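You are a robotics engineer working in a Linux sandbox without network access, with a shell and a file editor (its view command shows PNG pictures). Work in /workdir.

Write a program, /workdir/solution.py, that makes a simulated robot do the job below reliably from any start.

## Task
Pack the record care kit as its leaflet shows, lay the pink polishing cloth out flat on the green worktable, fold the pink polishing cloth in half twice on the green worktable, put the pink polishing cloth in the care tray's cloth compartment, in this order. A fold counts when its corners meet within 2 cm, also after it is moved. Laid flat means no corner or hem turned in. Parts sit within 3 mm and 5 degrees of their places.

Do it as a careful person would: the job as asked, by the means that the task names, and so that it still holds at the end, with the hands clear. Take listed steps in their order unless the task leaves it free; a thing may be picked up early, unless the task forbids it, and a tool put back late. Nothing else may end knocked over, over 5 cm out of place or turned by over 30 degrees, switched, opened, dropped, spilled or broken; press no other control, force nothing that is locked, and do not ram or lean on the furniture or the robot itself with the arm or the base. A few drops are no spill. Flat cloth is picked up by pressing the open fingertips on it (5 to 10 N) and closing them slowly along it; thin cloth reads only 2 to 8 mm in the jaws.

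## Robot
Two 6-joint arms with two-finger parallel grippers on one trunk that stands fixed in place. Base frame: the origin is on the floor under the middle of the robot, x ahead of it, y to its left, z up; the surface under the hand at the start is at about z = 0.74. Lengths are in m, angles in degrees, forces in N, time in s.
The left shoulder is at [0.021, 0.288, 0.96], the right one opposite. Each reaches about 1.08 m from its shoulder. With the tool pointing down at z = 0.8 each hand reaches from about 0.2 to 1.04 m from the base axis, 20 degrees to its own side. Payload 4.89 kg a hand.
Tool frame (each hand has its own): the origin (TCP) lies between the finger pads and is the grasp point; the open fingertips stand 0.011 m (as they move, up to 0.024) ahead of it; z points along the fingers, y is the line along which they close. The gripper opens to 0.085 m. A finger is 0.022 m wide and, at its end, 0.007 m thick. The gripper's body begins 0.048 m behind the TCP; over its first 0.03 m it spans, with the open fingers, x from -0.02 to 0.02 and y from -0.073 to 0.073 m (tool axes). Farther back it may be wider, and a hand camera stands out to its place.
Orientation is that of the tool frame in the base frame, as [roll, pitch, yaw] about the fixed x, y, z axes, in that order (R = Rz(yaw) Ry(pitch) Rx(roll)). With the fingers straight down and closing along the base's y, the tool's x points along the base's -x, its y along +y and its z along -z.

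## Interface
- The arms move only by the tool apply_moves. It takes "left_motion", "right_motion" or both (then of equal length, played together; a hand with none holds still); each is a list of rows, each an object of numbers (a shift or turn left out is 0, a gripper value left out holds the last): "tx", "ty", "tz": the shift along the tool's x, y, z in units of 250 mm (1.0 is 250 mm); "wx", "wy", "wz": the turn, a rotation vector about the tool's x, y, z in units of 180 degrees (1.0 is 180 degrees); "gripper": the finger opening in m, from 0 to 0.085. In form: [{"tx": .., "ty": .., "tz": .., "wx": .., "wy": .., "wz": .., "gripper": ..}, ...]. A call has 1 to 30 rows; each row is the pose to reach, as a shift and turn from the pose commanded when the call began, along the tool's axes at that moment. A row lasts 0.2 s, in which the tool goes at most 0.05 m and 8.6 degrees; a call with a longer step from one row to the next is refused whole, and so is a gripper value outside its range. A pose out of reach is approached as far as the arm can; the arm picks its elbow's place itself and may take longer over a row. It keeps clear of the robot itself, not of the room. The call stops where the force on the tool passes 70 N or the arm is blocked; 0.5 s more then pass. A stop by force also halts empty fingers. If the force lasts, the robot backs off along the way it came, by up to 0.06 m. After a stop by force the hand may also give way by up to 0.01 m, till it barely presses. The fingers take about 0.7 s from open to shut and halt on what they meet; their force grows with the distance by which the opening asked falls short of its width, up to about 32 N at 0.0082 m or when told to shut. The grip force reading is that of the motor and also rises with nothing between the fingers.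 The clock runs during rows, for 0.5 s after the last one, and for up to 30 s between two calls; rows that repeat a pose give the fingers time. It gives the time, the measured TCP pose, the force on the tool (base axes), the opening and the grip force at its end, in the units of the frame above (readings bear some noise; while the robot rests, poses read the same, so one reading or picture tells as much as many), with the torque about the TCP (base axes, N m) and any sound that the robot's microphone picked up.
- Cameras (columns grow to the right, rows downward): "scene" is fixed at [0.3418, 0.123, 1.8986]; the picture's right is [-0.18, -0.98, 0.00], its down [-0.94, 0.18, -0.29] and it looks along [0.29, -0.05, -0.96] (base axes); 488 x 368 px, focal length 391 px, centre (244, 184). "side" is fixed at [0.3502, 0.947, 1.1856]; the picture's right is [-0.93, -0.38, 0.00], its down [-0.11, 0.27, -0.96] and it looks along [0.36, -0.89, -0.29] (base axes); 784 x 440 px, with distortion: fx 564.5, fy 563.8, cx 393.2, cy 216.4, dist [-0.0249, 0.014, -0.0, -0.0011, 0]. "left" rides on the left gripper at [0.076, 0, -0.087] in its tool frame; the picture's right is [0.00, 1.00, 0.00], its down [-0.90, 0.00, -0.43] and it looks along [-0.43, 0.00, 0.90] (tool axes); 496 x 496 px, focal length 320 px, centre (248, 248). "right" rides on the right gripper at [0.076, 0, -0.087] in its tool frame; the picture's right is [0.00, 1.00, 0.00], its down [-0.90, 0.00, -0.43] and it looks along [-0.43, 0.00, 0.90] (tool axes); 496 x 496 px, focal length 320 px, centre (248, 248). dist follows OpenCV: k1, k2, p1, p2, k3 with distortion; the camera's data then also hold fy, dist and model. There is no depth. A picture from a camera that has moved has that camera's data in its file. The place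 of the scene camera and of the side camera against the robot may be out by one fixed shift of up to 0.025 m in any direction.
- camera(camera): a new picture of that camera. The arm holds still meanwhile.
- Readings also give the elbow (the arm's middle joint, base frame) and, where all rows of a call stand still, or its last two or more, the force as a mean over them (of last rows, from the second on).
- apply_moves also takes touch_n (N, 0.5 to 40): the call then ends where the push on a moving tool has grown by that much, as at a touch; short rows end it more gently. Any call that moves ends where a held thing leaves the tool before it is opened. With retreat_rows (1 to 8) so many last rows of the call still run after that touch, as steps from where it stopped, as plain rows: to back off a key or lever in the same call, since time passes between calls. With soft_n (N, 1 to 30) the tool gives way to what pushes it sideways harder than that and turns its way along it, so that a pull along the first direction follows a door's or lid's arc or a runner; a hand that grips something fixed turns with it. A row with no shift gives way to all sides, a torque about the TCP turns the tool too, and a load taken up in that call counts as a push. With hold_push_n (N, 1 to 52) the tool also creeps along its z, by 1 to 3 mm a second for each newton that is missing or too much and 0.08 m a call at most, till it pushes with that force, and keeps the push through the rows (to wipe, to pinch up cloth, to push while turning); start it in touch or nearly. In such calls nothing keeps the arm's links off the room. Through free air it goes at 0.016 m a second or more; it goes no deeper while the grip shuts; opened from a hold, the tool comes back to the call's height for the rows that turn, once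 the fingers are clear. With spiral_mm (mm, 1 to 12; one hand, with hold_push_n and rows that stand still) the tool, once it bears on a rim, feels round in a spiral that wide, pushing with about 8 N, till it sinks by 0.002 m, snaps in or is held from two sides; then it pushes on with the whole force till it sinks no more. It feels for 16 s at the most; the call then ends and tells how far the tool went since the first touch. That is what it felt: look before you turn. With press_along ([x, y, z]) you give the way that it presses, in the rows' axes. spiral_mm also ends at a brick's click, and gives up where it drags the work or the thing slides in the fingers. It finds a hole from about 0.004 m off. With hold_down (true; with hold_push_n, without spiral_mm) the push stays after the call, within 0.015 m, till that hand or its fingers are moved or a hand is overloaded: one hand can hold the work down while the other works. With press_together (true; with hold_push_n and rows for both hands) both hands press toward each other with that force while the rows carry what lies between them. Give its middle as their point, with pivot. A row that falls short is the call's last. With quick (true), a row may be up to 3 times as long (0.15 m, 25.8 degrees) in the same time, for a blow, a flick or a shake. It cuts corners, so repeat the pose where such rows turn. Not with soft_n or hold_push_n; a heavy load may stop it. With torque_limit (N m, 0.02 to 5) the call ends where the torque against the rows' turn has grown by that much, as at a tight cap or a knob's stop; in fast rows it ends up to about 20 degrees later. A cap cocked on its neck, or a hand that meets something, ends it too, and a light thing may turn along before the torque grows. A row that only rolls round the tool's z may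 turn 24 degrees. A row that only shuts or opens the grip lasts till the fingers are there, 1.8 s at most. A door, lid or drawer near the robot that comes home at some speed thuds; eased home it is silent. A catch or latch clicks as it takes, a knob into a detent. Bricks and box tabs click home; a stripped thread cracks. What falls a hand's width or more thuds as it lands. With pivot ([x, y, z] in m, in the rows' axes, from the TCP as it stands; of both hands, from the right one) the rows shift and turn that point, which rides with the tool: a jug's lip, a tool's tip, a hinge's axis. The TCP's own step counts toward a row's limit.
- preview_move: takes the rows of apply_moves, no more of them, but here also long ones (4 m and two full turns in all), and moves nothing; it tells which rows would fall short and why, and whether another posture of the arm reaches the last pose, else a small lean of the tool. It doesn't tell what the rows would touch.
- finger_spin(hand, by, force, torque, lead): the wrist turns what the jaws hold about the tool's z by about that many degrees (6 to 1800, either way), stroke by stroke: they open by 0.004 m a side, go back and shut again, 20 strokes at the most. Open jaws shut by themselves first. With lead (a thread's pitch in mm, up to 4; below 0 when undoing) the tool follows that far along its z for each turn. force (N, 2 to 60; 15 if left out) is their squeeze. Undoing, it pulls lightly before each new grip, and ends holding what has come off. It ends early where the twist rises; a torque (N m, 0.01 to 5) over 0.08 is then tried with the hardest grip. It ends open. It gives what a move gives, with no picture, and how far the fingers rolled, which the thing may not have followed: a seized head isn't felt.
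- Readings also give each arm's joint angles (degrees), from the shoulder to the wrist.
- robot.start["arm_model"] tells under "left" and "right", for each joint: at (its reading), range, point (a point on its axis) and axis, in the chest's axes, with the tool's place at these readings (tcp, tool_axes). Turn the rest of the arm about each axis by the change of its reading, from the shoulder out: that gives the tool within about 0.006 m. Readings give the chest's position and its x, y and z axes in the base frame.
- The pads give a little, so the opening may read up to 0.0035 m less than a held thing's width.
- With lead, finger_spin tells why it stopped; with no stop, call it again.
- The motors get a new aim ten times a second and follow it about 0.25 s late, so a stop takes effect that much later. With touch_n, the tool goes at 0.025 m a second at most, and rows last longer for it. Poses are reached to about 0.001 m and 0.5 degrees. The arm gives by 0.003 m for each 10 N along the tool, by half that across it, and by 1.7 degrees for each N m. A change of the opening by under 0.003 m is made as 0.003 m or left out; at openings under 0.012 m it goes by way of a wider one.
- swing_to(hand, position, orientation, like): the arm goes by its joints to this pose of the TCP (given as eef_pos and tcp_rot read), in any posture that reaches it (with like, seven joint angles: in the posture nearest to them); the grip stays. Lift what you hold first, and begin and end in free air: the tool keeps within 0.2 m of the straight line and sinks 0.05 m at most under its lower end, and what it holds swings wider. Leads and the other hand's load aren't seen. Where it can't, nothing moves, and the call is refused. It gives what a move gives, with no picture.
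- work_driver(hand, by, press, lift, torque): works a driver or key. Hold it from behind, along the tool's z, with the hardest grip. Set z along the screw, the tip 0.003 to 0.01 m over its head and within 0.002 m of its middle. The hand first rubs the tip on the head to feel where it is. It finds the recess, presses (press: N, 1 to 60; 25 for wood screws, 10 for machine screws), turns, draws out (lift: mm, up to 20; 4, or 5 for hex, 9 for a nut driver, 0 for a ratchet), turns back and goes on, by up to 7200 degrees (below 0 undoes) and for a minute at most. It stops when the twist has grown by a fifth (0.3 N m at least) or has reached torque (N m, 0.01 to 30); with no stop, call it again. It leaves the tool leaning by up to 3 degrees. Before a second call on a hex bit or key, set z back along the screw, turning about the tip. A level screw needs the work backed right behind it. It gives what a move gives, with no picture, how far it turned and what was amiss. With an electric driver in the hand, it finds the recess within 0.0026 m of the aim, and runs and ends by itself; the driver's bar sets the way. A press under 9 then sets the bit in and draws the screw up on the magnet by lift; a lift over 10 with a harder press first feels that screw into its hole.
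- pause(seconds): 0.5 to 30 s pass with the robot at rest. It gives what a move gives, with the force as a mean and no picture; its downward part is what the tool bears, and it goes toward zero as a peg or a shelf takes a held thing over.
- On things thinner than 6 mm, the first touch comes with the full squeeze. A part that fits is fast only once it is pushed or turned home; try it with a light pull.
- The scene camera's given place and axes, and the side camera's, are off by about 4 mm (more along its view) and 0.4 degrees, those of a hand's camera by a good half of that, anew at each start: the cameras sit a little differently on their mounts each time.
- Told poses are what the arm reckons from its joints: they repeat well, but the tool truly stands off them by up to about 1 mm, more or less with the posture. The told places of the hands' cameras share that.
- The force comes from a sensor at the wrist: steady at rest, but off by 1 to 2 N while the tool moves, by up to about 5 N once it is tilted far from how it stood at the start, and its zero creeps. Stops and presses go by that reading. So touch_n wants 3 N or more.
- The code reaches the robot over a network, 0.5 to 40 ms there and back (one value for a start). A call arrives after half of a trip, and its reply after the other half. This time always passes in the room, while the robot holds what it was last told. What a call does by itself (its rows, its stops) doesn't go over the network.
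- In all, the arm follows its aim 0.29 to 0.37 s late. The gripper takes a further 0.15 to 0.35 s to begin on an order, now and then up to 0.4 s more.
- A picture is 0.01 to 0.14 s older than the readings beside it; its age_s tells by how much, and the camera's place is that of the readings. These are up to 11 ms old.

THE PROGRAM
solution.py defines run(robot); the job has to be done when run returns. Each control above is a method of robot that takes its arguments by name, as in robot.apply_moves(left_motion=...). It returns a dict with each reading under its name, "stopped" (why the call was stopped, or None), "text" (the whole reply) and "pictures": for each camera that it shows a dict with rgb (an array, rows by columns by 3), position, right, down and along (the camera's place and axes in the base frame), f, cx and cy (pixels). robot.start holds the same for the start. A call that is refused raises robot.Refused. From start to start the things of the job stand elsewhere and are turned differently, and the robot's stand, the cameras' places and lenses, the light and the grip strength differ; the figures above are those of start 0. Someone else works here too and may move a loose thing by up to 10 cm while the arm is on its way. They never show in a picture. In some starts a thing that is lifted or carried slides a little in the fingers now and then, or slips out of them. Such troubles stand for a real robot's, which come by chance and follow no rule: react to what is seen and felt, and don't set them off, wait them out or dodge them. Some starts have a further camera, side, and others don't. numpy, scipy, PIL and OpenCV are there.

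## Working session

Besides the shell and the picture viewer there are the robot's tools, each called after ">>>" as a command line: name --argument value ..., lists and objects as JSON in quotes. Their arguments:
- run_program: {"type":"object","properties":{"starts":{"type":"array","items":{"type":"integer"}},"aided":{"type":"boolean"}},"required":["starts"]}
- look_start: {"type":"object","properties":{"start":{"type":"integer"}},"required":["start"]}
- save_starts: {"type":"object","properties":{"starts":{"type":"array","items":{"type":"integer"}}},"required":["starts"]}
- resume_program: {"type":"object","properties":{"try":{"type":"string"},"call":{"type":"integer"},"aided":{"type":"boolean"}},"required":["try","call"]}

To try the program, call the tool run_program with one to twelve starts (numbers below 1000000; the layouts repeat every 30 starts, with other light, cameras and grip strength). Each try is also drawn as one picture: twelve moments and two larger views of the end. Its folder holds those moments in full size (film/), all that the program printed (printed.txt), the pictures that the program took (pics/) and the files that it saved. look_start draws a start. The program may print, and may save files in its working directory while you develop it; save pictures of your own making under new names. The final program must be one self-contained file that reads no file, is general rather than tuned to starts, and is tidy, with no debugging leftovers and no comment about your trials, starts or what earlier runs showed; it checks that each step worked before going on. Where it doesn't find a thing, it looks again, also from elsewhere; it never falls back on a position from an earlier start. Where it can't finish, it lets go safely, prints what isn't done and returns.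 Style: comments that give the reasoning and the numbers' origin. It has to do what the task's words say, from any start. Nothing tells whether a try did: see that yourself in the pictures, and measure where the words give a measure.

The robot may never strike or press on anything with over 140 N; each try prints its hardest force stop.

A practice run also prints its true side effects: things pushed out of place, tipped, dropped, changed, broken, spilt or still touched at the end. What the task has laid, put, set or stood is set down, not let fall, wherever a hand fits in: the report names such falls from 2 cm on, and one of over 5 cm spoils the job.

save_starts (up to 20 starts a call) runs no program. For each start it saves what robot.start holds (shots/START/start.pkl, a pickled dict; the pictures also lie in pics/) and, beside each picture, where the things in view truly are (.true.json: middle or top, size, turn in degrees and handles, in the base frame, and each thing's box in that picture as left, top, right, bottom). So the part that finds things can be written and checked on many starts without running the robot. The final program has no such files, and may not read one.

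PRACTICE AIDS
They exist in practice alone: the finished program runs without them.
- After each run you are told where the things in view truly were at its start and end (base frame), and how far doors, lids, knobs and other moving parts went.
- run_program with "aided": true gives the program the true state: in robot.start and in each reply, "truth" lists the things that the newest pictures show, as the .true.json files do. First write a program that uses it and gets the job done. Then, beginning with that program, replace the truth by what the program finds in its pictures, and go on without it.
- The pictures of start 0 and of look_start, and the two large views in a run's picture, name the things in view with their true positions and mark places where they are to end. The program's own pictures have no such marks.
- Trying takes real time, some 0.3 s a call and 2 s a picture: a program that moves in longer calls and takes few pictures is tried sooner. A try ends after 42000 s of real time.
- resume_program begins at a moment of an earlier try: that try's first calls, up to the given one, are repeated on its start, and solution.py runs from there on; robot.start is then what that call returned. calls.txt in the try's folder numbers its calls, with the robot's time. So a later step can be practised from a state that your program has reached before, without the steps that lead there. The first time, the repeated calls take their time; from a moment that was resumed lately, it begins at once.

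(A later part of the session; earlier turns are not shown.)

```bash
cd /workdir; cat src/50_bench.py src/55_pack.py
```

```text
# ------------------------------------------------------------------------------------------------
# What is known of the bench
# ------------------------------------------------------------------------------------------------

SAFE_Z = 0.89                       # the TCP's height at which shut fingers pass over the tall bottle
PARKED = {"left": tool([0.40, 0.60, 1.05]), "right": tool([0.42, -0.45, 1.05])}
TRAY_MET = 0.35                     # a true fit meets about 0.7 of the tray's borders, a false one under 0.2


def overlook(point, height, yaw=0.0, lean=12.0):
    """A tool pose whose camera is that high over the table and has the point clear of the fingers."""
    frame = tool(np.zeros(3), yaw, lean * toward(yaw))
    eye = np.array([*(np.asarray(point)[:2] - 0.03 * height * toward(yaw)), TABLE_Z + height])
    return shifted(frame, eye - apply(frame, CAMERA_IN_TOOL[:3, 3]))


@functools.lru_cache(maxsize=None)
def hand_points(opening):
    """Points over the gripper and its camera, for clearance checks."""
    weights = np.array([np.prod(np.where(list(itertools.product((0, 1), repeat=3)), mix, 1 - np.array(mix)), 1)
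                        for mix in itertools.product((0, 0.33, 0.67, 1), (0, 0.25, 0.5, 0.75, 1), (0, 0.5, 1))])
    camera = [(x, y, z) for z in (-0.072, -0.125) for x in (0.04, 0.10) for y in (-0.028, 0.028)]
    return np.vstack([weights @ block for block in [*hand_blocks(opening), np.array(camera)]])


class Bench:
    """The tray and the parts as last seen, and the cameras that see them."""

    def __init__(self, robot):
        self.robot = robot
        self.arms = Arms(robot)
        self.mount = {hand: np.eye(4) for hand in HANDS}
        self.tray = None
        self.loose = {}             # part -> frame
        self.packed = []

    def look(self, hand):
        picture = self.robot.camera(camera=hand)["pictures"][hand]
        return View(picture, self.mount[hand], self.arms.gap(hand))

    def view_from(self, hand, frame):
        """Go there over the top of everything, and take a picture."""
        here = self.arms.aim[hand]
        way = [at_height(here, SAFE_Z)] if here[2, 3] < SAFE_Z - 0.005 else []
        self.arms.travel(**{hand: way + [frame]})
        return self.look(hand)

    def places(self):
        return {**self.loose, **{part: self.tray @ part.pocket for part in self.packed}}

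    def clearance(self, points, but=None):
        """The least distance of these points from the parts and the tray's walls."""
        local = apply(inverse(self.tray), points)
        in_bay = np.min([outside(size, local - [x, 0, 0]) for x, size, _ in (FOAM_BAY, CLOTH_BAY)], axis=0)
        across, above = np.maximum(outside(TRAY_SIZE, local), -in_bay), local[..., 2] - TRAY_TOP
        least = (np.hypot(np.maximum(across, 0), np.maximum(above, 0)) + np.minimum(np.maximum(across, above), 0)).min()
        for part, frame in self.places().items():
            near = points[dist(points, part.middle(frame)) < np.hypot(part.radius, part.height / 2) + 0.03]
            if part is not but and len(near):
                least = min(least, part.distance(apply(inverse(frame), near)).min())
        return least

    def without_parts(self, view, extra=()):
        """A copy of the view in which the known parts block the sight."""
        other = copy.copy(view)
        other.clear = view.clear.copy()
        for part, frame in [*self.places().items(), *extra]:
            other.hide(apply(frame, part.edge))
        return other

    def track_tray(self, views, held=()):
        """Bring the tray's place up to date, searching if it has been moved; False if it isn't to be seen."""
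        if self.tray is not None:
            frame, _, met = refine_tray(self.tray, [self.without_parts(view, held) for view in views],
                                        self.packed, reaches=(4, 3, 2, 2))
            if met > TRAY_MET:
                self.tray = frame
                return True
        before, self.tray = self.tray, search_tray(views, self.packed, self.tray)
        frame, _, met = refine_tray(self.tray, [self.without_parts(view, held) for view in views], self.packed)
        self.tray = frame if met > TRAY_MET else before
        return met > TRAY_MET

    def calibrate(self, hand, far_views):
        """A hand camera sits some millimetres off its told place, more than the pockets' 1 mm of play.

        Seen from three sides, the tray gives its own place and the camera's seat together.
        """
        for _ in range(3):
            middle = apply(self.tray, [FOAM_BAY[0], 0, 0])[:2]
            slack = self.arms.slack_yaw(hand, middle)
            views = [self.view_from(hand, tool([*(middle + 0.04 * toward(slack + yaw)), z], slack + yaw))
                     for yaw, z in ((-100, 0.90), (5, 0.95), (110, 0.89))]
            frame, mount, met = refine_tray(self.tray, views + far_views, self.packed, mount=self.mount[hand])
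            if min(refine_tray(frame, [view], self.packed, reaches=(2,))[2] for view in views) > TRAY_MET:
                self.tray, self.mount[hand] = frame, mount
                return
            # The views disagree, so the tray was moved meanwhile.
            for view in views + far_views:
                view.frame = view.told @ self.mount[hand]
            far_views = [self.view_from(hand, overlook(middle, 0.42))]
            self.track_tray(far_views)
        raise GiveUp("the tray could not be measured")

    def overview(self, round_number=0):
        """Views of the right half of the table from high up; each further round stands elsewhere."""
        offset = 0.07 * toward(137 * round_number) * (round_number > 0)
        middle = np.array([0.53, -0.20]) if self.tray is None else self.tray[:2, 3] - [0.08, 0]
        spots = [middle + offset + [0, y] for y in (-0.14, 0.03, 0.20)]
        spots.sort(key=lambda spot: spot[1] * np.sign(middle[1] - self.arms.aim["right"][1, 3] + 1e-6))
        return [self.view_from("right", overlook(spot, 0.42)) for spot in spots]

    def take_stock(self):
        """Find the tray, calibrate the right camera on it and find the parts."""
        self.arms.travel(grip={hand: WIDE_OPEN for hand in HANDS}, left=PARKED["left"],
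                         right=overlook([0.53, -0.34], 0.42))
        for round_number in range(4):
            views = self.overview(round_number)
            if self.track_tray(views):
                self.calibrate("right", views)
                self.loose = search_parts(KIT, views, self.tray, {})
                return
        raise GiveUp("the tray was not found")

    def recheck(self, views):
        """Drop what these views should show and don't, and look in them for what is missing."""
        for part, frame in list(self.loose.items()):
            shown = [view for view in views if view.sees(view.project(apply(frame, part.edge))).mean() > 0.8]
            if shown:
                score, frame = slide(part, [frame], shown, square_of_shifts(0.004, 0.001))[0]
                if likeness(part, frame, shown)[0] < DOUBTFUL:
                    del self.loose[part]
        missing = [part for part in KIT if part not in self.places()]
        if missing:
            self.loose.update(search_parts(missing, views, self.tray, self.places()))

    def is_seated(self, part, views):
        """Whether the views show the part down in its pocket; one on the rim stands 10 mm higher."""
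        home = self.tray @ part.pocket
        frame = refine(part.seated, home, views, (0, 1) if part.round else (0, 1, 5), (4, 3, 2))
        return (dist(frame[:3, 3], home[:3, 3]) < 0.0025 and turn_between(frame, home) < 4
                and likeness(part.seated, frame, views)[0] > DOUBTFUL)

    def hunt(self, part):
        """Search the table and the tray for a lost part, from new places each time."""
        for round_number in range(4):
            views = self.overview(round_number)
            self.track_tray(views)
            self.recheck(views)
            if part not in self.loose:
                self.loose.update(search_parts([part], views, self.tray, self.places(), on_tray=True))
            if part in self.loose:
                return
        raise GiveUp(f"the {part.name} was not found")


# ------------------------------------------------------------------------------------------------
# Packing
# ------------------------------------------------------------------------------------------------

SQUEEZE = 0.008                     # asking for this much under a part's width gives the full grip
RELEASE = 0.007                     # the jaws open by this much to let go between close neighbours


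def backed_off(frame, distance):
    return shifted(frame, -distance * frame[:3, 2])


class Packer:
    """Puts the parts in their pockets with the right hand."""

    def __init__(self, bench):
        self.bench, self.arms = bench, bench.arms

    def pack_all(self):
        bench, tries = self.bench, collections.Counter()
        while len(bench.packed) < len(KIT) or not self.all_seated():
            part = next(part for part in KIT if part not in bench.packed)
            tries[part] += 1
            if tries[part] > 8:
                raise GiveUp(f"the {part.name} could not be packed")
            self.pack(part)

    def all_seated(self):
        """A last look at the whole kit; what isn't seated counts as loose again."""
        bench = self.bench
        middle = apply(bench.tray, [FOAM_BAY[0], 0, 0])
        doubted = list(bench.packed)
        for offset in ([0, 0], [-0.05, 0.07], [0.05, -0.07]):
            view = bench.view_from("right", overlook(middle[:2] + offset, 0.27))
            bench.track_tray([view])
            doubted = [part for part in doubted if not bench.is_seated(part, [view])]
            if not doubted:
                return True
        for part in doubted:
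            self.unpack(part)
        return False

    def unpack(self, part):
        if part in self.bench.packed:
            self.bench.packed.remove(part)
        self.bench.loose[part] = self.bench.tray @ part.pocket

    def pack(self, part):
        """One go at a part. If anything is amiss it ends with the hand empty and up, for a new look."""
        bench = self.bench
        if part not in bench.loose:
            bench.hunt(part)
        view = self.look_over(part)
        if view is None:
            return
        held = self.pick(part, view)
        if held is None:
            return
        upright = angle_between((self.arms.aim["right"] @ held)[:3, 2], UP) < 45 and held[2, 2] < -0.9
        if not (upright and self.insert(part, held)) and self.holding(part):
            self.set_down(part, held, view)
        if part not in bench.places():
            self.recover(part)

    def look_over(self, part):
        """A view of the part and its neighbours from above and a little aside; None if it has gone."""
        bench = self.bench
        place = part.middle(bench.loose[part])
        aside = 0.05 * unit(bench.tray[:2, 3] - place[:2])
        view = bench.view_from("right", overlook(place[:2] + aside, 0.29))
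        bench.track_tray([view])
        bench.recheck([view])
        if part not in bench.loose:
            return None
        score, frame = fit_part(part, [bench.loose[part]], [view], grounds_at(bench.loose[part][:3, 3], bench.tray))
        bench.loose[part] = frame
        return view

    # -- choosing the grasp

    def grasps(self, part, frame):
        """Poses of the TCP in the part's frame, each with the width between the pads."""
        lean = angle_between(frame[:3, 2], UP)
        if lean < 50:
            position = UP * (part.grip_height + fingertip(part.grip_width))
            return [(pose(position, spin(UP, yaw) @ DOWN), part.grip_width)
                    for yaw in (range(0, 360, 15) if part.round else (0, 180))]
        # A lying part is taken with the hand leaning 45 degrees toward its top: a quarter turn about
        # the closing line then stands it up, with the hand leaning as much the other way.
        axis = unit(frame[:3, 2] * [1, 1, 0]) if lean < 140 else frame[:3, 0]
        across = np.cross(UP, axis)
        width = np.ptp(apply(frame, part.edge) @ across)
        options = []
        for slant, side in itertools.product((45, 35), (1, -1)):
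            along = -spin(across, slant) @ UP
            rotation = np.column_stack([np.cross(side * across, along), side * across, along])
            hand = pose(part.middle(frame), rotation)
            lowest = apply(hand, hand_points(round(width, 3))[:60])[:, 2].min()
            rise = max(0.0, apply(frame, part.edge)[:, 2].min() + 0.003 - lowest)
            options.append((inverse(frame) @ backed_off(hand, rise / -along[2]), width))
        return [option for option in options if option[1] < WIDE_OPEN - 0.008]

    def seats(self, part, grasp):
        """Tool poses that have the part in its pocket, best first, each with its merit."""
        bench, options = self.bench, []
        points = hand_points(round(part.grip_width + RELEASE, 3))
        middle = apply(bench.tray, [FOAM_BAY[0], 0, 0])
        for yaw in range(0, 360, 15) if part.round else (0, 180):
            frame = bench.tray @ part.pocket @ pose(np.zeros(3), spin(UP, yaw)) @ grasp
            if self.arms.wrist_allows("right", frame):
                merit = (min(bench.clearance(apply(frame, points), part), 0.005)
                         - 0.004 * dist(apply(frame, CAMERA_IN_TOOL[:3, 3])[:2], middle[:2])   # a view of the tray
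                         - 3e-6 * abs(self.arms.split("right", frame)[1])
                         - 0.002 * (not part.round and bool(part.marks) and yaw == 180))
                options.append((merit, frame))
        return sorted(options, key=lambda option: -option[0])

    def choose_grasp(self, part, frame):
        """The grasp with most room, as (TCP pose in the part's frame, width, opening); None if there is none."""
        bench, options = self.bench, []
        ground = apply(frame, part.edge)[:, 2].min()
        for grasp, width in self.grasps(part, frame):
            hand = frame @ grasp
            if not self.arms.wrist_allows("right", hand):
                continue
            merit = -4e-6 * abs(self.arms.split("right", hand)[1])
            if grasp[2, 2] > -0.9:
                merit += 0.004 * hand[2, 0]         # the camera on the upper side
            elif not part.round:
                merit += max([seat[0] for seat in self.seats(part, grasp)], default=-0.02)
            for play in (0.016, 0.011, 0.007):
                opening = round(min(width + play, WIDE_OPEN), 3)
                points = apply(hand, hand_points(opening))
                room = min(bench.clearance(points, part), points[:, 2].min() - ground + 0.001, play / 2)
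                options.append((merit + room, room, grasp, width, opening))
        for _, room, grasp, width, opening in sorted(options, key=lambda option: -option[0])[:12]:
            hand = frame @ grasp
            if room > -0.002 and self.arms.can_reach(right=[at_height(hand, SAFE_Z), backed_off(hand, 0.04), hand]):
                return grasp, width, opening
        return None

    # -- the moves

    def holding(self, part):
        """The pads give by up to 3.5 mm; empty, the jaws close by the whole squeeze."""
        return self.arms.gap("right") > self.width - 0.0055

    def let_go(self, opening):
        """Open and draw straight back, then up."""
        self.arms.set_grip(right=min(opening, WIDE_OPEN))
        here = self.arms.aim["right"]
        back = backed_off(here, 0.04)
        self.arms.move(right=[backed_off(here, 0.015), back, at_height(back, max(SAFE_Z, back[2, 3] + 0.02))], settle=1)

    def pick(self, part, far_view):
        """Take the part. Returns its pose in the tool's frame, or None with the hand empty."""
        bench, arms = self.bench, self.arms
        for _ in range(3):
            frame = bench.loose[part]
            choice = self.choose_grasp(part, frame)
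            if choice is None:
                raise GiveUp(f"there is no room to take the {part.name}")
            grasp, self.width, opening = choice
            # The last look is from just over the part, so that it can hardly have been moved since.
            proud = -apply(inverse(grasp), part.edge)[:, 2].min() + fingertip(opening)
            hover = backed_off(frame @ grasp, proud + 0.012)
            arms.travel(grip={"right": opening},
                        right=[at_height(hover, max(SAFE_Z, hover[2, 3])), hover])
            view = bench.look("right")
            grounds = grounds_at(frame[:3, 3], bench.tray)
            score, found = fit_part(part, [frame], [far_view, view], grounds)
            if part.round:
                found[:3, :3] = swing(frame[:3, 2], found[:3, 2]) @ frame[:3, :3]
            if likeness(part, found, [view])[0] < DOUBTFUL:
                del bench.loose[part]
                bench.recheck([view])
                return None
            bench.loose[part] = found
            if dist(found[:3, 3], frame[:3, 3]) < 0.012 and turn_between(found, frame) < 12:
                break
            arms.move(right=at_height(arms.aim["right"], SAFE_Z))
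        else:
            return None
        hand = found @ grasp
        arms.move(right=backed_off(hand, proud + 0.005))
        if not arms.move(right=hand, step=0.01, options={"touch_n": 5}):
            self.let_go(opening)
            return None
        arms.set_grip(right=self.width - SQUEEZE)
        if not (self.holding(part) and arms.gap("right") < self.width + 0.004):
            self.let_go(opening)
            return None
        del bench.loose[part]
        held = inverse(grasp)
        return held

    def carry(self, part, held, goal):
        """Take the part to over its goal, as low as it can safely go: a slip then does least harm."""
        arms, start = self.arms, self.arms.aim["right"]
        points = np.vstack([hand_points(round(self.width, 3))[::3], apply(held, part.edge[::2])])
        for foot in np.arange(0.795, 0.90, 0.01):
            ends = [shifted(frame, UP * max(0.012, foot - apply(frame, points)[:, 2].min())) for frame in (start, goal)]
            way = arms.line("right", *ends, 12)
            sunk = np.array([apply(frame, points)[:, 2].min() for frame in way]).min()
            if sunk > foot - 0.012 and self.bench.clearance(np.vstack([apply(frame, points) for frame in way])) > 0.012:
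                break
        return arms.move(right=[shifted(start, UP * 0.01), *ends], step=0.04, settle=1) and self.holding(part)

    def insert(self, part, held):
        """Put the held part in its pocket and let go. False if it is still held, or lost on the way."""
        bench, arms = self.bench, self.arms
        grasp = inverse(held)
        seats = self.seats(part, grasp)
        if not seats or not self.carry(part, held, seats[0][1]):
            return False
        seat = inverse(bench.tray) @ seats[0][1]
        view = bench.look("right")
        if not bench.track_tray([view], [(part, arms.aim["right"] @ held)]):
            return False
        goal = bench.tray @ seat
        if dist(goal[:2, 3], arms.aim["right"][:2, 3]) > 0.01:
            return self.insert(part, held)
        depth = FOAM_TOP - POCKET_FLOOR
        if not arms.move(right=[at_height(goal, arms.aim["right"][2, 3]), shifted(goal, UP * (depth + 0.005))], step=0.02):
            return False
        arms.move(right=shifted(goal, -UP * 0.0005), step=0.004, options={"touch_n": 4})
        if arms.pose("right")[2, 3] > goal[2, 3] + 0.003:
            arms.play({"right": [arms.aim["right"]] * 3}, hold_push_n=8, spiral_mm=5)
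        if arms.pose("right")[2, 3] > goal[2, 3] + 0.003:
            arms.move(right=shifted(arms.aim["right"], UP * 0.025), step=0.015)
            return False
        self.let_go(self.width + RELEASE)
        view = bench.look("right")
        bench.packed.append(part)
        bench.track_tray([view])
        if not bench.is_seated(part, [view]):
            self.unpack(part)
        return True

    def free_spots(self, part, view):
        """Places where the part can stand flat with room for the fingers, as (x, y, ground), nearest first."""
        here = self.arms.aim["right"][:2, 3]
        plan, spots = Plan(here - 0.25, here + 0.25, 0.005), []
        for name, ground in (("table", TABLE_Z), ("board", BOARD_Z)):
            odds, seen = plan.straighten(view, view.odds(name), ground)
            room = ndimage.distance_transform_edt(np.pad(seen & (odds > 0.5), 1))[1:-1, 1:-1] * plan.cell
            for place, free in zip(plan.points[room > part.radius + 0.006], room[room > part.radius + 0.006]):
                spots.append((dist(place, here) - 3 * min(free - part.radius, 0.035), np.array([*place, ground])))
        return [spot for _, spot in sorted(spots, key=lambda spot: spot[0])]

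    def set_down(self, part, held, view):
        """Stand the held part on a free, flat place, to be taken afresh."""
        bench, arms = self.bench, self.arms
        rotation = (arms.aim["right"] @ held)[:3, :3]
        tilt = angle_between(rotation[:, 2], UP)
        if tilt > 120:      # upside down: it is laid on its side first
            rotation = spin(arms.aim["right"][:3, 1], 90 * np.sign(arms.aim["right"][2, 0])) @ rotation
        else:
            rotation = swing(rotation[:, 2], UP) @ rotation
        points = np.vstack([hand_points(round(min(self.width + 0.015, WIDE_OPEN), 3)), apply(held, part.edge)])
        for spot, yaw in itertools.product(self.free_spots(part, view)[:200:10], (0, 45, -45, 90, -90, 135, -135, 180)):
            frame = resting(part, spot, spin(UP, yaw) @ rotation, spot[2])
            goal = frame @ inverse(held)
            if (arms.wrist_allows("right", goal) and bench.clearance(apply(goal, points)) > 0.01
                    and arms.can_reach(right=[shifted(arms.aim["right"], UP * 0.05), shifted(goal, UP * 0.05), goal])):
                break
        else:
            raise GiveUp(f"there is no free place to set down the {part.name}")
        if self.carry(part, held, goal):
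            arms.move(right=shifted(goal, UP * 0.012), step=0.02)
            arms.move(right=shifted(goal, -UP * 0.012), step=0.004, options={"touch_n": 4})
            self.let_go(self.width + 0.015)
            bench.loose[part] = frame

    def recover(self, part):
        """The part has left the fingers, or isn't where it was: get the hand clear for a search."""
        self.let_go(self.arms.gap("right") + RELEASE)
```

```bash
cd /workdir; cat dev/build.sh dev/shim.py dev/trace.py dev/p1.py dev/mock.py dev/util.py dev/lib.py; ls runs | tail -30; cat start0/pics/000_scene.json | head -40
```

```text
#!/bin/bash
cd /workdir; cat $(ls src/*.py | grep -v 90_run) dev/shim.py dev/trace.py "$@" > solution.py

# ---- development shim (not part of the final program)
import time as _time, pickle as _pickle, os as _os
np.set_printoptions(precision=4, suppress=True, linewidth=220)
_log = open('log.txt', 'w', buffering=1)
def log(*a): print(*a, file=_log)
TRUTH = {}
class Spy:
    """Wraps the robot: logs calls, keeps the truth, saves pictures with their data."""
    def __init__(s, robot):
        s._r = robot; s.Refused = robot.Refused; s.n = 0; s.t0 = _time.time(); s.tag = ''
        s.start = dict(robot.start); s.note(robot.start); s.last = s.start; s.calls = 0
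        if 'left_eef_pos' not in s.start:
            s.start.update(robot.pause(seconds=0.5))
        if 'arm_model' not in s.start:
            s.start['arm_model'] = {'left': {'point': [[0.06, 0.42, 0]]}, 'right': {'point': [[0.06, -0.42, 0]]}}
        s.meta = []
    def note(s, r):
        for t in r.get('truth', []) or []: TRUTH[t['name']] = t
    def camera(s, camera):
        r = s._r.camera(camera=camera); s.note(r); s.calls += 1
        p = r['pictures'][camera]; s.n += 1
        _pickle.dump(dict(pic={k: (cv2.imencode('.png', v)[1] if k == 'rgb' else v) for k, v in p.items()}, camera=camera, truth=r.get('truth'), all=dict(TRUTH), tag=s.tag,
                          last={k: v for k, v in s.last.items() if k not in ('pictures', 'truth', 'text')}), open('v%03d.pkl' % s.n, 'wb'))
        log(' [%d] pic v%03d' % (s.calls, s.n), camera, s.tag)
        return r
    def preview_move(s, **kw):
        r = s._r.preview_move(**kw); s.calls += 1
        if any('fall short' in k for k in r): log(' [%d] preview' % s.calls, r['text'].replace('\n', ' | ')[:300])
        return r
    def __getattr__(s, name):
        f = getattr(s._r, name)
        def call(**kw):
            t0 = _time.time(); r = f(**kw); s.last = r; s.calls += 1
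            hs = [h for h in HANDS if h + '_motion' in kw] or HANDS
            n = len(kw.get(hs[0] + '_motion', []))
            log(' [%d]' % s.calls, name[:5], n, {k: v for k, v in kw.items() if 'motion' not in k} or '', 'real %.0f/%.0f' % (_time.time() - t0, _time.time() - s.t0), 't', r.get('time'), r['stopped'] or '',
                *[(h[0], r[h + '_eef_pos'], r[h + '_tcp_rot'], r[h + '_ft_force'], r[h + '_finger_gap']) for h in hs],
                *[l for l in r['text'].split('\n') if not l.startswith(('time', 'left', 'right', 'chest', 'truth'))])
            return r
        return call

def _short(x):
    if isinstance(x, Part): return x.name
    if isinstance(x, np.ndarray): return ('T%s/%.0f' % (x[:3, 3].round(4), angle_between(x[:3, 2], UP))) if x.shape == (4, 4) else str(x.round(3)) if x.size < 9 else 'arr'
    if isinstance(x, (tuple, list)): return '(' + ','.join(map(_short, x[:6])) + ')'
    if isinstance(x, dict): return '{' + ','.join(_short(k) for k in x) + '}'
    if isinstance(x, (float, np.floating)): return '%.4g' % x
    if isinstance(x, (bool, np.bool_, int, str, type(None), np.integer)): return str(x)
    return '.'
SPY = []
def trace(owner, *names, enter=False):
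    for name in names:
        def wrap_(f, name=name):
            def g(*a, **k):
                args = ','.join(s for s in map(_short, a) if s != '.')
                if enter:
                    log('>', name, args)
                    if SPY: old, SPY[0].tag = SPY[0].tag, name + ':' + args[:24]
                r = f(*a, **k)
                if enter and SPY: SPY[0].tag = old
                log('<', name, args[:40] if enter else args[:120], '->', _short(r)); return r
            return g
        if owner is None: globals()[name] = wrap_(globals()[name])
        else: setattr(owner, name, wrap_(getattr(owner, name)))
TN = dict(zip([p.name for p in KIT], ['green bubble level', 'walnut record brush', 'purple stylus gel pot', 'black stylus scale', 'silver record weight', 'red stylus box', 'yellow stylus brush', 'orange cleaner bottle', 'blue cleaner bottle', 'brass spindle adapter']))
def report_parts():
    t = TRUTH.get('record care tray')
    if not t: return
    T = pose([*t['centre'][:2], 0], spin(UP, t['yaw'])); bad = []
    for p in KIT:
        q = TRUTH.get(TN[p.name])
        if q and (dist(p.middle(T @ p.pocket), q['centre']) > 0.003 or q['tilt'] > 4): bad.append((p.name, q['centre'], q['tilt']))
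    log('RESULT parts not seated:', bad)
trace(Packer, 'pack', 'pick', 'insert', 'set_down', 'recover', 'all_seated', 'look_over', enter=True)
trace(Bench, 'hunt', 'calibrate', 'take_stock', enter=True)
trace(Packer, 'choose_grasp', 'carry'); trace(Bench, 'is_seated', 'track_tray'); trace(None, 'search_parts')
_rt = refine_tray
def refine_tray(*a, **k):
    r = _rt(*a, **k); log('  tray', _short(r[0]), '%.1f' % bearing(r[0][:2, 0]), 'met %.2f' % r[2], '' if r[1] is None else (r[1][:3, 3] * 1000).round(1)); return r
_fp = fit_part
def fit_part(part, *a):
    r = _fp(part, *a); t = TRUTH.get(TN[part.name])
    log('  fit', part.name, '%.2f' % r[0], _short(r[1]), *([((part.middle(r[1]) - t['centre']) * 1000).round(1), t['tilt']] if t else [])); return r
def run(robot):
    r = Spy(robot); SPY.append(r); bench = Bench(r)
    try:
        bench.take_stock(); _pickle.dump(bench.mount, open('mount.pkl', 'wb'))
        Packer(bench).pack_all()
    except GiveUp as e: log('GIVEUP', e)
    except Exception:
        import traceback; log('CRASH', traceback.format_exc())
    r.camera('scene'); report_parts()
"""Kinematic stand-in for dry runs: python dev/mock.py [start]"""
import sys,os,pickle,runpy,numpy as np
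from scipy.spatial.transform import Rotation as Rot
sys.path.insert(0,'/workdir'); os.chdir('/workdir')
from t1 import truth
class Refused(Exception): pass
class Robot:
    Refused=Refused
    def __init__(s,n):
        s.start=pickle.load(open(f'/workdir/shots/{n}/start.pkl','rb')); s.truth=list(truth(n).values()); s.start['truth']=s.truth
        s.p={h:np.array(s.start[h+'_eef_pos']) for h in('left','right')}
        s.R={h:Rot.from_euler('xyz',s.start[h+'_tcp_rot'],degrees=True).as_matrix() for h in s.p}; s.g={h:.085 for h in s.p}; s.t=0
    def reply(s):
        r=dict(stopped=None,text='',time=round(s.t,1))
        for h in s.p:
            r[h+'_eef_pos']=s.p[h].round(4).tolist(); r[h+'_tcp_rot']=Rot.from_matrix(s.R[h]).as_euler('xyz',degrees=True).round(1).tolist()
            r[h+'_ft_force']=[0,0,0.]; r[h+'_torque']=[0,0,0.]; r[h+'_finger_gap']=max(s.g[h],0.0016); r[h+'_grip_force']=0
        return r
    def apply_moves(s,left_motion=None,right_motion=None,quick=False,**kw):
        if left_motion and right_motion: assert len(left_motion)==len(right_motion)
        for h,rows in(('left',left_motion),('right',right_motion)):
            if not rows: continue
            assert len(rows)<=30
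            p0,R0=np.zeros(3),Rot.identity()
            for r in rows:
                p=np.array([r.get(k,0) for k in('tx','ty','tz')])*.25; R=Rot.from_rotvec(np.array([r.get(k,0) for k in('wx','wy','wz')])*np.pi)
                m=3 if quick else 1
                assert np.linalg.norm(p-p0)<=.05*m+1e-9,('step',np.linalg.norm(p-p0)); assert np.degrees((R0.inv()*R).magnitude())<=8.6*m,('turn',np.degrees((R0.inv()*R).magnitude()))
                p0,R0=p,R; s.g[h]=r.get('gripper',s.g[h]); assert 0<=s.g[h]<=.085
            s.p[h]=s.p[h]+s.R[h]@p0; s.R[h]=s.R[h]@R0.as_matrix()
        s.t+=.5+.2*len(left_motion or right_motion)
        return s.reply()
    def preview_move(s,**kw): return dict(text='',stopped=None)
    def pause(s,seconds): s.t+=seconds; return s.reply()
    def camera(s,camera):
        p=dict(s.start['pictures'][camera])
        if camera in s.p:
            R=s.R[camera]; p.update(position=s.p[camera]+R@[.076,0,-.087],right=R[:,1],down=R@[-.903,0,-.43],along=R@[-.43,0,.903])
        return dict(pictures={camera:p},truth=s.truth,stopped=None,text='')
if __name__=='__main__':
    r=Robot(int(sys.argv[1]) if len(sys.argv)>1 else 0); os.makedirs('/tmp/mock',exist_ok=True); os.chdir('/tmp/mock')
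    runpy.run_path('/workdir/solution.py')['run'](r); print('mock ok, sim time',round(r.t))
import pickle,glob,sys,numpy as np,cv2
def load(f):
    d=pickle.load(open(f,'rb')); d['pic']['rgb']=cv2.imdecode(d['pic']['rgb'],1); return d
def views(run): return [load(f) for f in sorted(glob.glob(f'/workdir/runs/{run}/v*.pkl'))]
def sheet(ims,cols,path='/tmp/m.png',scale=1.0,labels=None):
    h=max(i.shape[0] for i in ims); w=max(i.shape[1] for i in ims); rows=-(-len(ims)//cols)
    out=np.zeros((rows*h,cols*w,3),'u1')
    for k,i in enumerate(ims):
        i=np.ascontiguousarray(i if i.ndim==3 else np.dstack([i]*3)).astype('u1').copy()
        if labels: cv2.putText(i,str(labels[k]),(3,13),0,.45,(255,255,0),1)
        out[k//cols*h:k//cols*h+i.shape[0],k%cols*w:k%cols*w+i.shape[1]]=i
    if scale!=1: out=cv2.resize(out,None,fx=scale,fy=scale,interpolation=cv2.INTER_AREA if scale<1 else cv2.INTER_CUBIC)
    cv2.imwrite(path,out[...,::-1])
import sys,glob; sys.path.insert(0,'/workdir/dev')
from util import *
for f in sorted(glob.glob('/workdir/src/*.py')): exec(compile(open(f).read(),f,'exec'))
np.set_printoptions(precision=3,suppress=True,linewidth=200)
TN=dict(zip([p.name for p in KIT],['green bubble level','walnut record brush','purple stylus gel pot','black stylus scale','silver record weight','red stylus box','yellow stylus brush','orange cleaner bottle','blue cleaner bottle','brass spindle adapter']))
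def true_pose(part,t): return pose(np.array(t['centre'])-UP*part.height/2,spin(UP,t['yaw']))
def overlay(V,part,T,size=240,pad=1.25,draw=True):
    c=V.project(part.middle(T)); r=pad*np.hypot(part.radius,part.height/2)*V.focal/max((part.middle(T)-V.eye)@V.frame[:3,2],.05); s=size/2/r
    im=cv2.warpAffine(V.rgb,np.array([[s,0,size/2-s*c[0]],[0,s,size/2-s*c[1]]]),(size,size),flags=cv2.INTER_CUBIC).clip(0,255).astype('u1')
    if draw:
        for p in (V.project(apply(T,part.edges_from(apply(inverse(T),V.eye))[0]))-c)*s+size/2: cv2.circle(im,(int(round(p[0]*4)),int(round(p[1]*4))),3,(0,255,255),-1,cv2.LINE_AA,2)
    return im
003_start8
004_start0
005_start0
006_start0
006_start11
006_start18
007_start11
007_start18
008_start18
009_start18
010_start18
011_start18
013_start0
013_start12
013_start13
013_start27
013_start8
{"position": [0.3418, 0.123, 1.8986], "right": [-0.1845, -0.9828, 0.0], "down": [-0.9392, 0.1763, -0.2946], "along": [0.2896, -0.0544, -0.9556], "f": 391.4, "cx": 244.0, "cy": 184.0, "age_s": 0.106}
```

```bash
cd /workdir; dev/build.sh dev/p1.py; python dev/mock.py 0 | tail -3; tail -5 /tmp/mock/log.txt | cut -c1-250
```

```text
mock ok, sim time 16
  tray T[0.7236 0.1771 0.    ]/0 -89.8 met 0.25 
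< track_tray (.,.,.) -> False
GIVEUP the tray was not found
 [26] pic v013 scene take_stock:
RESULT parts not seated: [('bubble level', [0.448, -0.094, 0.76], 0), ('record brush', [0.462, -0.221, 0.765], 0), ('gel pot', [0.533, -0.232, 0.762], 0), ('stylus scale', [0.465, -0.365, 0.76], 0), ('record weight', [0.465, -0.03, 0.768], 0), ('styl
```

View /workdir/start0/pics/000_scene.png

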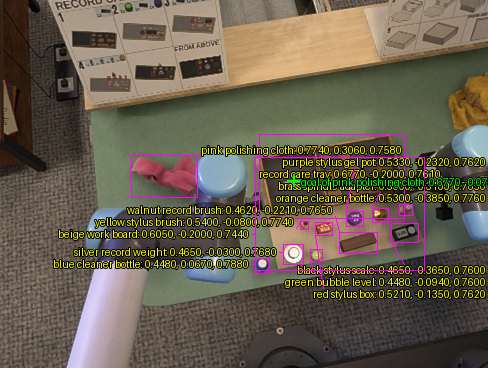

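>>> run_program --starts '[0,8,12,13]' --aided true

```text
start 0: the program ran to its end; ended at 271 s after 205 calls; force stops 0; side effects: none; picture: runs/014_start0/film.png
truly, at the start (base frame, m): record care tray middle [0.677, -0.2, 0.761], turned -90.0 degrees; blue cleaner bottle middle [0.448, 0.067, 0.788], turned -36.0 degrees; orange cleaner bottle middle [0.53, -0.385, 0.776], turned -93.0 degrees; yellow stylus brush middle [0.54, -0.08, 0.774], turned -18.0 degrees; silver record weight middle [0.465, -0.03, 0.768], turned -87.0 degrees; black stylus scale middle [0.465, -0.365, 0.76], turned -84.0 degrees; walnut record brush middle [0.462, -0.221, 0.765], turned -85.0 degrees; green bubble level middle [0.448, -0.094, 0.76], turned -167.0 degrees; brass spindle adapter middle [0.53, -0.31, 0.765], turned -88.0 degrees; red stylus box middle [0.521, -0.135, 0.762], turned 92.0 degrees; purple stylus gel pot middle [0.533, -0.232, 0.762], turned -95.0 degrees; pink polishing cloth middle [0.774, 0.306, 0.758], its own corners [[0.811, 0.411, 0.741], [0.788, 0.335, 0.741], [0.833, 0.23, 0.741], [0.701, 0.235, 0.772]], 26% lying open; green worktable top [0.72, -0.18, 0.74], turned -90.0 degrees; care tray's cloth compartment top [0.677, -0.079, 0.755], turned -90.0 degrees; beige work board middle [0.605, -0.2, 0.744], turned -90.0 degrees
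truly, at the end (base frame, m): record care tray middle [0.674, -0.202, 0.761], turned -91.0 degrees; blue cleaner bottle middle [0.731, -0.257, 0.802], turned -3.0 degrees; orange cleaner bottle middle [0.73, -0.319, 0.782], turned -112.0 degrees; yellow stylus brush middle [0.73, -0.378, 0.78], turned -61.0 degrees; silver record weight middle [0.671, -0.266, 0.774], turned -77.0 degrees; black stylus scale middle [0.67, -0.361, 0.766], turned -91.0 degrees; walnut record brush middle [0.611, -0.289, 0.771], turned -91.0 degrees; green bubble level middle [0.61, -0.382, 0.766], turned 73.0 degrees; brass spindle adapter middle [0.732, -0.197, 0.771], turned -45.0 degrees; red stylus box middle [0.672, -0.195, 0.768], turned 179.0 degrees; purple stylus gel pot middle [0.613, -0.197, 0.768], turned -61.0 degrees; pink polishing cloth middle [0.774, 0.306, 0.758], its own corners [[0.811, 0.411, 0.741], [0.788, 0.335, 0.741], [0.833, 0.23, 0.741], [0.701, 0.235, 0.772]], 26% lying open; green worktable top [0.72, -0.18, 0.74], turned -90.0 degrees; care tray's cloth compartment top [0.675, -0.081, 0.755], turned -91.0 degrees; beige work board middle [0.605, -0.2, 0.744], turned -90.0 degrees; yellow kids t-shirt middle [0.833, -0.735, 0.772], its own corners (two of the hem, then the upper outer ends) [[0.754, -0.74, 0.741], [0.826, -0.731, 0.741], [0.883, -0.834, 0.741], [0.779, -0.659, 0.741]], the middle of its top edge [0.917, -0.758, 0.745], 20% lying open

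start 8: the program ran to its end; ended at 186 s after 148 calls; force stops 0; side effects: none; picture: runs/014_start8/film.png
truly, at the start (base frame, m): record care tray middle [0.577, -0.2, 0.761], turned -90.0 degrees; blue cleaner bottle middle [0.428, 0.098, 0.758], turned -180.0 degrees; orange cleaner bottle middle [0.43, -0.385, 0.776], turned -93.0 degrees; yellow stylus brush middle [0.43, -0.082, 0.774], turned -90.0 degrees; silver record weight middle [0.322, -0.013, 0.766], turned 14.0 degrees; black stylus scale middle [0.359, -0.427, 0.758], turned -156.0 degrees; walnut record brush middle [0.365, -0.24, 0.765], turned -94.0 degrees; green bubble level middle [0.32, -0.086, 0.756], turned -101.0 degrees; brass spindle adapter middle [0.43, -0.31, 0.765], turned -88.0 degrees; red stylus box middle [0.42, -0.128, 0.762], turned -131.0 degrees; purple stylus gel pot middle [0.433, -0.232, 0.762], turned -95.0 degrees; pink polishing cloth middle [0.675, 0.321, 0.756], its own corners [[0.704, 0.432, 0.742], [0.715, 0.345, 0.744], [0.736, 0.227, 0.741], [0.58, 0.34, 0.741]], 33% lying open; green worktable top [0.62, -0.18, 0.74], turned -90.0 degrees; care tray's cloth compartment top [0.577, -0.079, 0.755], turned -90.0 degrees; care kit leaflet middle [1.008, 0.258, 0.975], turned -90.0 degrees; box leaflet middle [0.995, -0.63, 0.975], turned -90.0 degrees
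truly, at the end (base frame, m): record care tray middle [0.572, -0.196, 0.761], turned -91.0 degrees; blue cleaner bottle middle [0.428, 0.098, 0.758], turned -180.0 degrees; orange cleaner bottle middle [0.43, -0.385, 0.776], turned -93.0 degrees; yellow stylus brush middle [0.43, -0.082, 0.774], turned -90.0 degrees; silver record weight middle [0.322, -0.013, 0.766], turned 14.0 degrees; black stylus scale middle [0.569, -0.355, 0.766], turned -90.0 degrees; walnut record brush middle [0.509, -0.282, 0.771], turned 89.0 degrees; green bubble level middle [0.508, -0.376, 0.766], turned 179.0 degrees; brass spindle adapter middle [0.43, -0.31, 0.765], turned -88.0 degrees; red stylus box middle [0.42, -0.128, 0.762], turned -131.0 degrees; purple stylus gel pot middle [0.511, -0.19, 0.768], turned -59.0 degrees; pink polishing cloth middle [0.675, 0.321, 0.756], its own corners [[0.704, 0.432, 0.742], [0.715, 0.345, 0.744], [0.736, 0.227, 0.741], [0.58, 0.34, 0.741]], 33% lying open; green worktable top [0.62, -0.18, 0.74], turned -90.0 degrees; care tray's cloth compartment top [0.574, -0.075, 0.755], turned -91.0 degrees; beige work board middle [0.505, -0.2, 0.744], turned -90.0 degrees

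start 12: the program ran to its end; ended at 308 s after 248 calls; force stops 0; side effects: none; picture: runs/014_start12/film.png
truly, at the start (base frame, m): record care tray middle [0.534, -0.21, 0.761], turned 95.0 degrees; blue cleaner bottle middle [0.466, 0.149, 0.788], turned -174.0 degrees; orange cleaner bottle middle [0.38, -0.335, 0.776], turned -93.0 degrees; yellow stylus brush middle [0.366, -0.007, 0.774], turned -1.0 degrees; silver record weight middle [0.306, 0.046, 0.768], turned -168.0 degrees; black stylus scale middle [0.315, -0.315, 0.76], turned -84.0 degrees; walnut record brush middle [0.315, -0.19, 0.765], turned -94.0 degrees; green bubble level middle [0.289, -0.069, 0.76], turned 53.0 degrees; brass spindle adapter middle [0.38, -0.26, 0.765], turned -88.0 degrees; red stylus box middle [0.38, -0.098, 0.762], turned -85.0 degrees; purple stylus gel pot middle [0.383, -0.182, 0.762], turned -95.0 degrees; pink polishing cloth middle [0.549, 0.414, 0.759], its own corners [[0.546, 0.527, 0.743], [0.581, 0.445, 0.741], [0.633, 0.349, 0.741], [0.474, 0.373, 0.741]], 30% lying open; green worktable top [0.57, -0.13, 0.74], turned -90.0 degrees; care tray's cloth compartment top [0.544, -0.33, 0.755], turned 95.0 degrees; beige work board middle [0.455, -0.15, 0.744], turned -90.0 degrees
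truly, at the end (base frame, m): record care tray middle [0.531, -0.216, 0.761], turned 95.0 degrees; blue cleaner bottle middle [0.466, 0.149, 0.788], turned -174.0 degrees; orange cleaner bottle middle [0.38, -0.335, 0.776], turned -93.0 degrees; yellow stylus brush middle [0.38, -0.032, 0.774], turned 141.0 degrees; silver record weight middle [0.528, -0.151, 0.774], turned 176.0 degrees; black stylus scale middle [0.518, -0.056, 0.766], turned 95.0 degrees; walnut record brush middle [0.585, -0.123, 0.771], turned 95.0 degrees; green bubble level middle [0.579, -0.032, 0.766], turned 153.0 degrees; brass spindle adapter middle [0.38, -0.26, 0.765], turned -88.0 degrees; red stylus box middle [0.534, -0.223, 0.768], turned 5.0 degrees; purple stylus gel pot middle [0.592, -0.216, 0.768], turned -118.0 degrees; pink polishing cloth middle [0.549, 0.414, 0.759], its own corners [[0.546, 0.527, 0.743], [0.581, 0.445, 0.741], [0.633, 0.349, 0.741], [0.474, 0.373, 0.741]], 30% lying open; green worktable top [0.57, -0.13, 0.74], turned -90.0 degrees; care tray's cloth compartment top [0.541, -0.336, 0.755], turned 95.0 degrees; beige work board middle [0.455, -0.15, 0.744], turned -90.0 degrees

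start 13: the program ran to its end; ended at 240 s after 191 calls; force stops 0; side effects: none; picture: runs/014_start13/film.png
truly, at the start (base frame, m): record care tray middle [0.627, -0.25, 0.761], turned -90.0 degrees; blue cleaner bottle middle [0.515, 0.022, 0.788], turned 137.0 degrees; orange cleaner bottle middle [0.491, -0.442, 0.776], turned -176.0 degrees; yellow stylus brush middle [0.48, -0.132, 0.774], turned -90.0 degrees; silver record weight middle [0.389, -0.107, 0.768], turned 171.0 degrees; black stylus scale middle [0.408, -0.485, 0.756], turned 180.0 degrees; walnut record brush middle [0.415, -0.29, 0.765], turned -94.0 degrees; green bubble level middle [0.392, -0.18, 0.76], turned 19.0 degrees; brass spindle adapter middle [0.48, -0.36, 0.765], turned -88.0 degrees; red stylus box middle [0.493, -0.195, 0.762], turned -111.0 degrees; purple stylus gel pot middle [0.487, -0.292, 0.762], turned 122.0 degrees; pink polishing cloth middle [0.679, 0.285, 0.757], its own corners [[0.685, 0.404, 0.741], [0.703, 0.303, 0.741], [0.764, 0.221, 0.741], [0.58, 0.271, 0.741]], 33% lying open; green worktable top [0.67, -0.23, 0.74], turned -90.0 degrees; care tray's cloth compartment top [0.627, -0.129, 0.755], turned -90.0 degrees; beige work board middle [0.555, -0.25, 0.744], turned -90.0 degrees
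truly, at the end (base frame, m): record care tray middle [0.628, -0.244, 0.761], turned -89.0 degrees; blue cleaner bottle middle [0.69, -0.156, 0.773], turned -162.0 degrees; orange cleaner bottle middle [0.688, -0.36, 0.782], turned 169.0 degrees; yellow stylus brush middle [0.687, -0.417, 0.78], turned -127.0 degrees; silver record weight middle [0.627, -0.308, 0.774], turned 168.0 degrees; black stylus scale middle [0.63, -0.404, 0.766], turned -90.0 degrees; walnut record brush middle [0.568, -0.332, 0.771], turned 91.0 degrees; green bubble level middle [0.568, -0.425, 0.766], turned -74.0 degrees; brass spindle adapter middle [0.48, -0.36, 0.765], turned -88.0 degrees; red stylus box middle [0.625, -0.236, 0.768], turned -179.0 degrees; purple stylus gel pot middle [0.568, -0.241, 0.768], turned 146.0 degrees; pink polishing cloth middle [0.679, 0.285, 0.757], its own corners [[0.685, 0.404, 0.741], [0.703, 0.303, 0.741], [0.764, 0.221, 0.741], [0.58, 0.271, 0.741]], 33% lying open; green worktable top [0.67, -0.23, 0.74], turned -90.0 degrees; care tray's cloth compartment top [0.627, -0.123, 0.755], turned -89.0 degrees; beige work board middle [0.555, -0.25, 0.744], turned -90.0 degrees
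```

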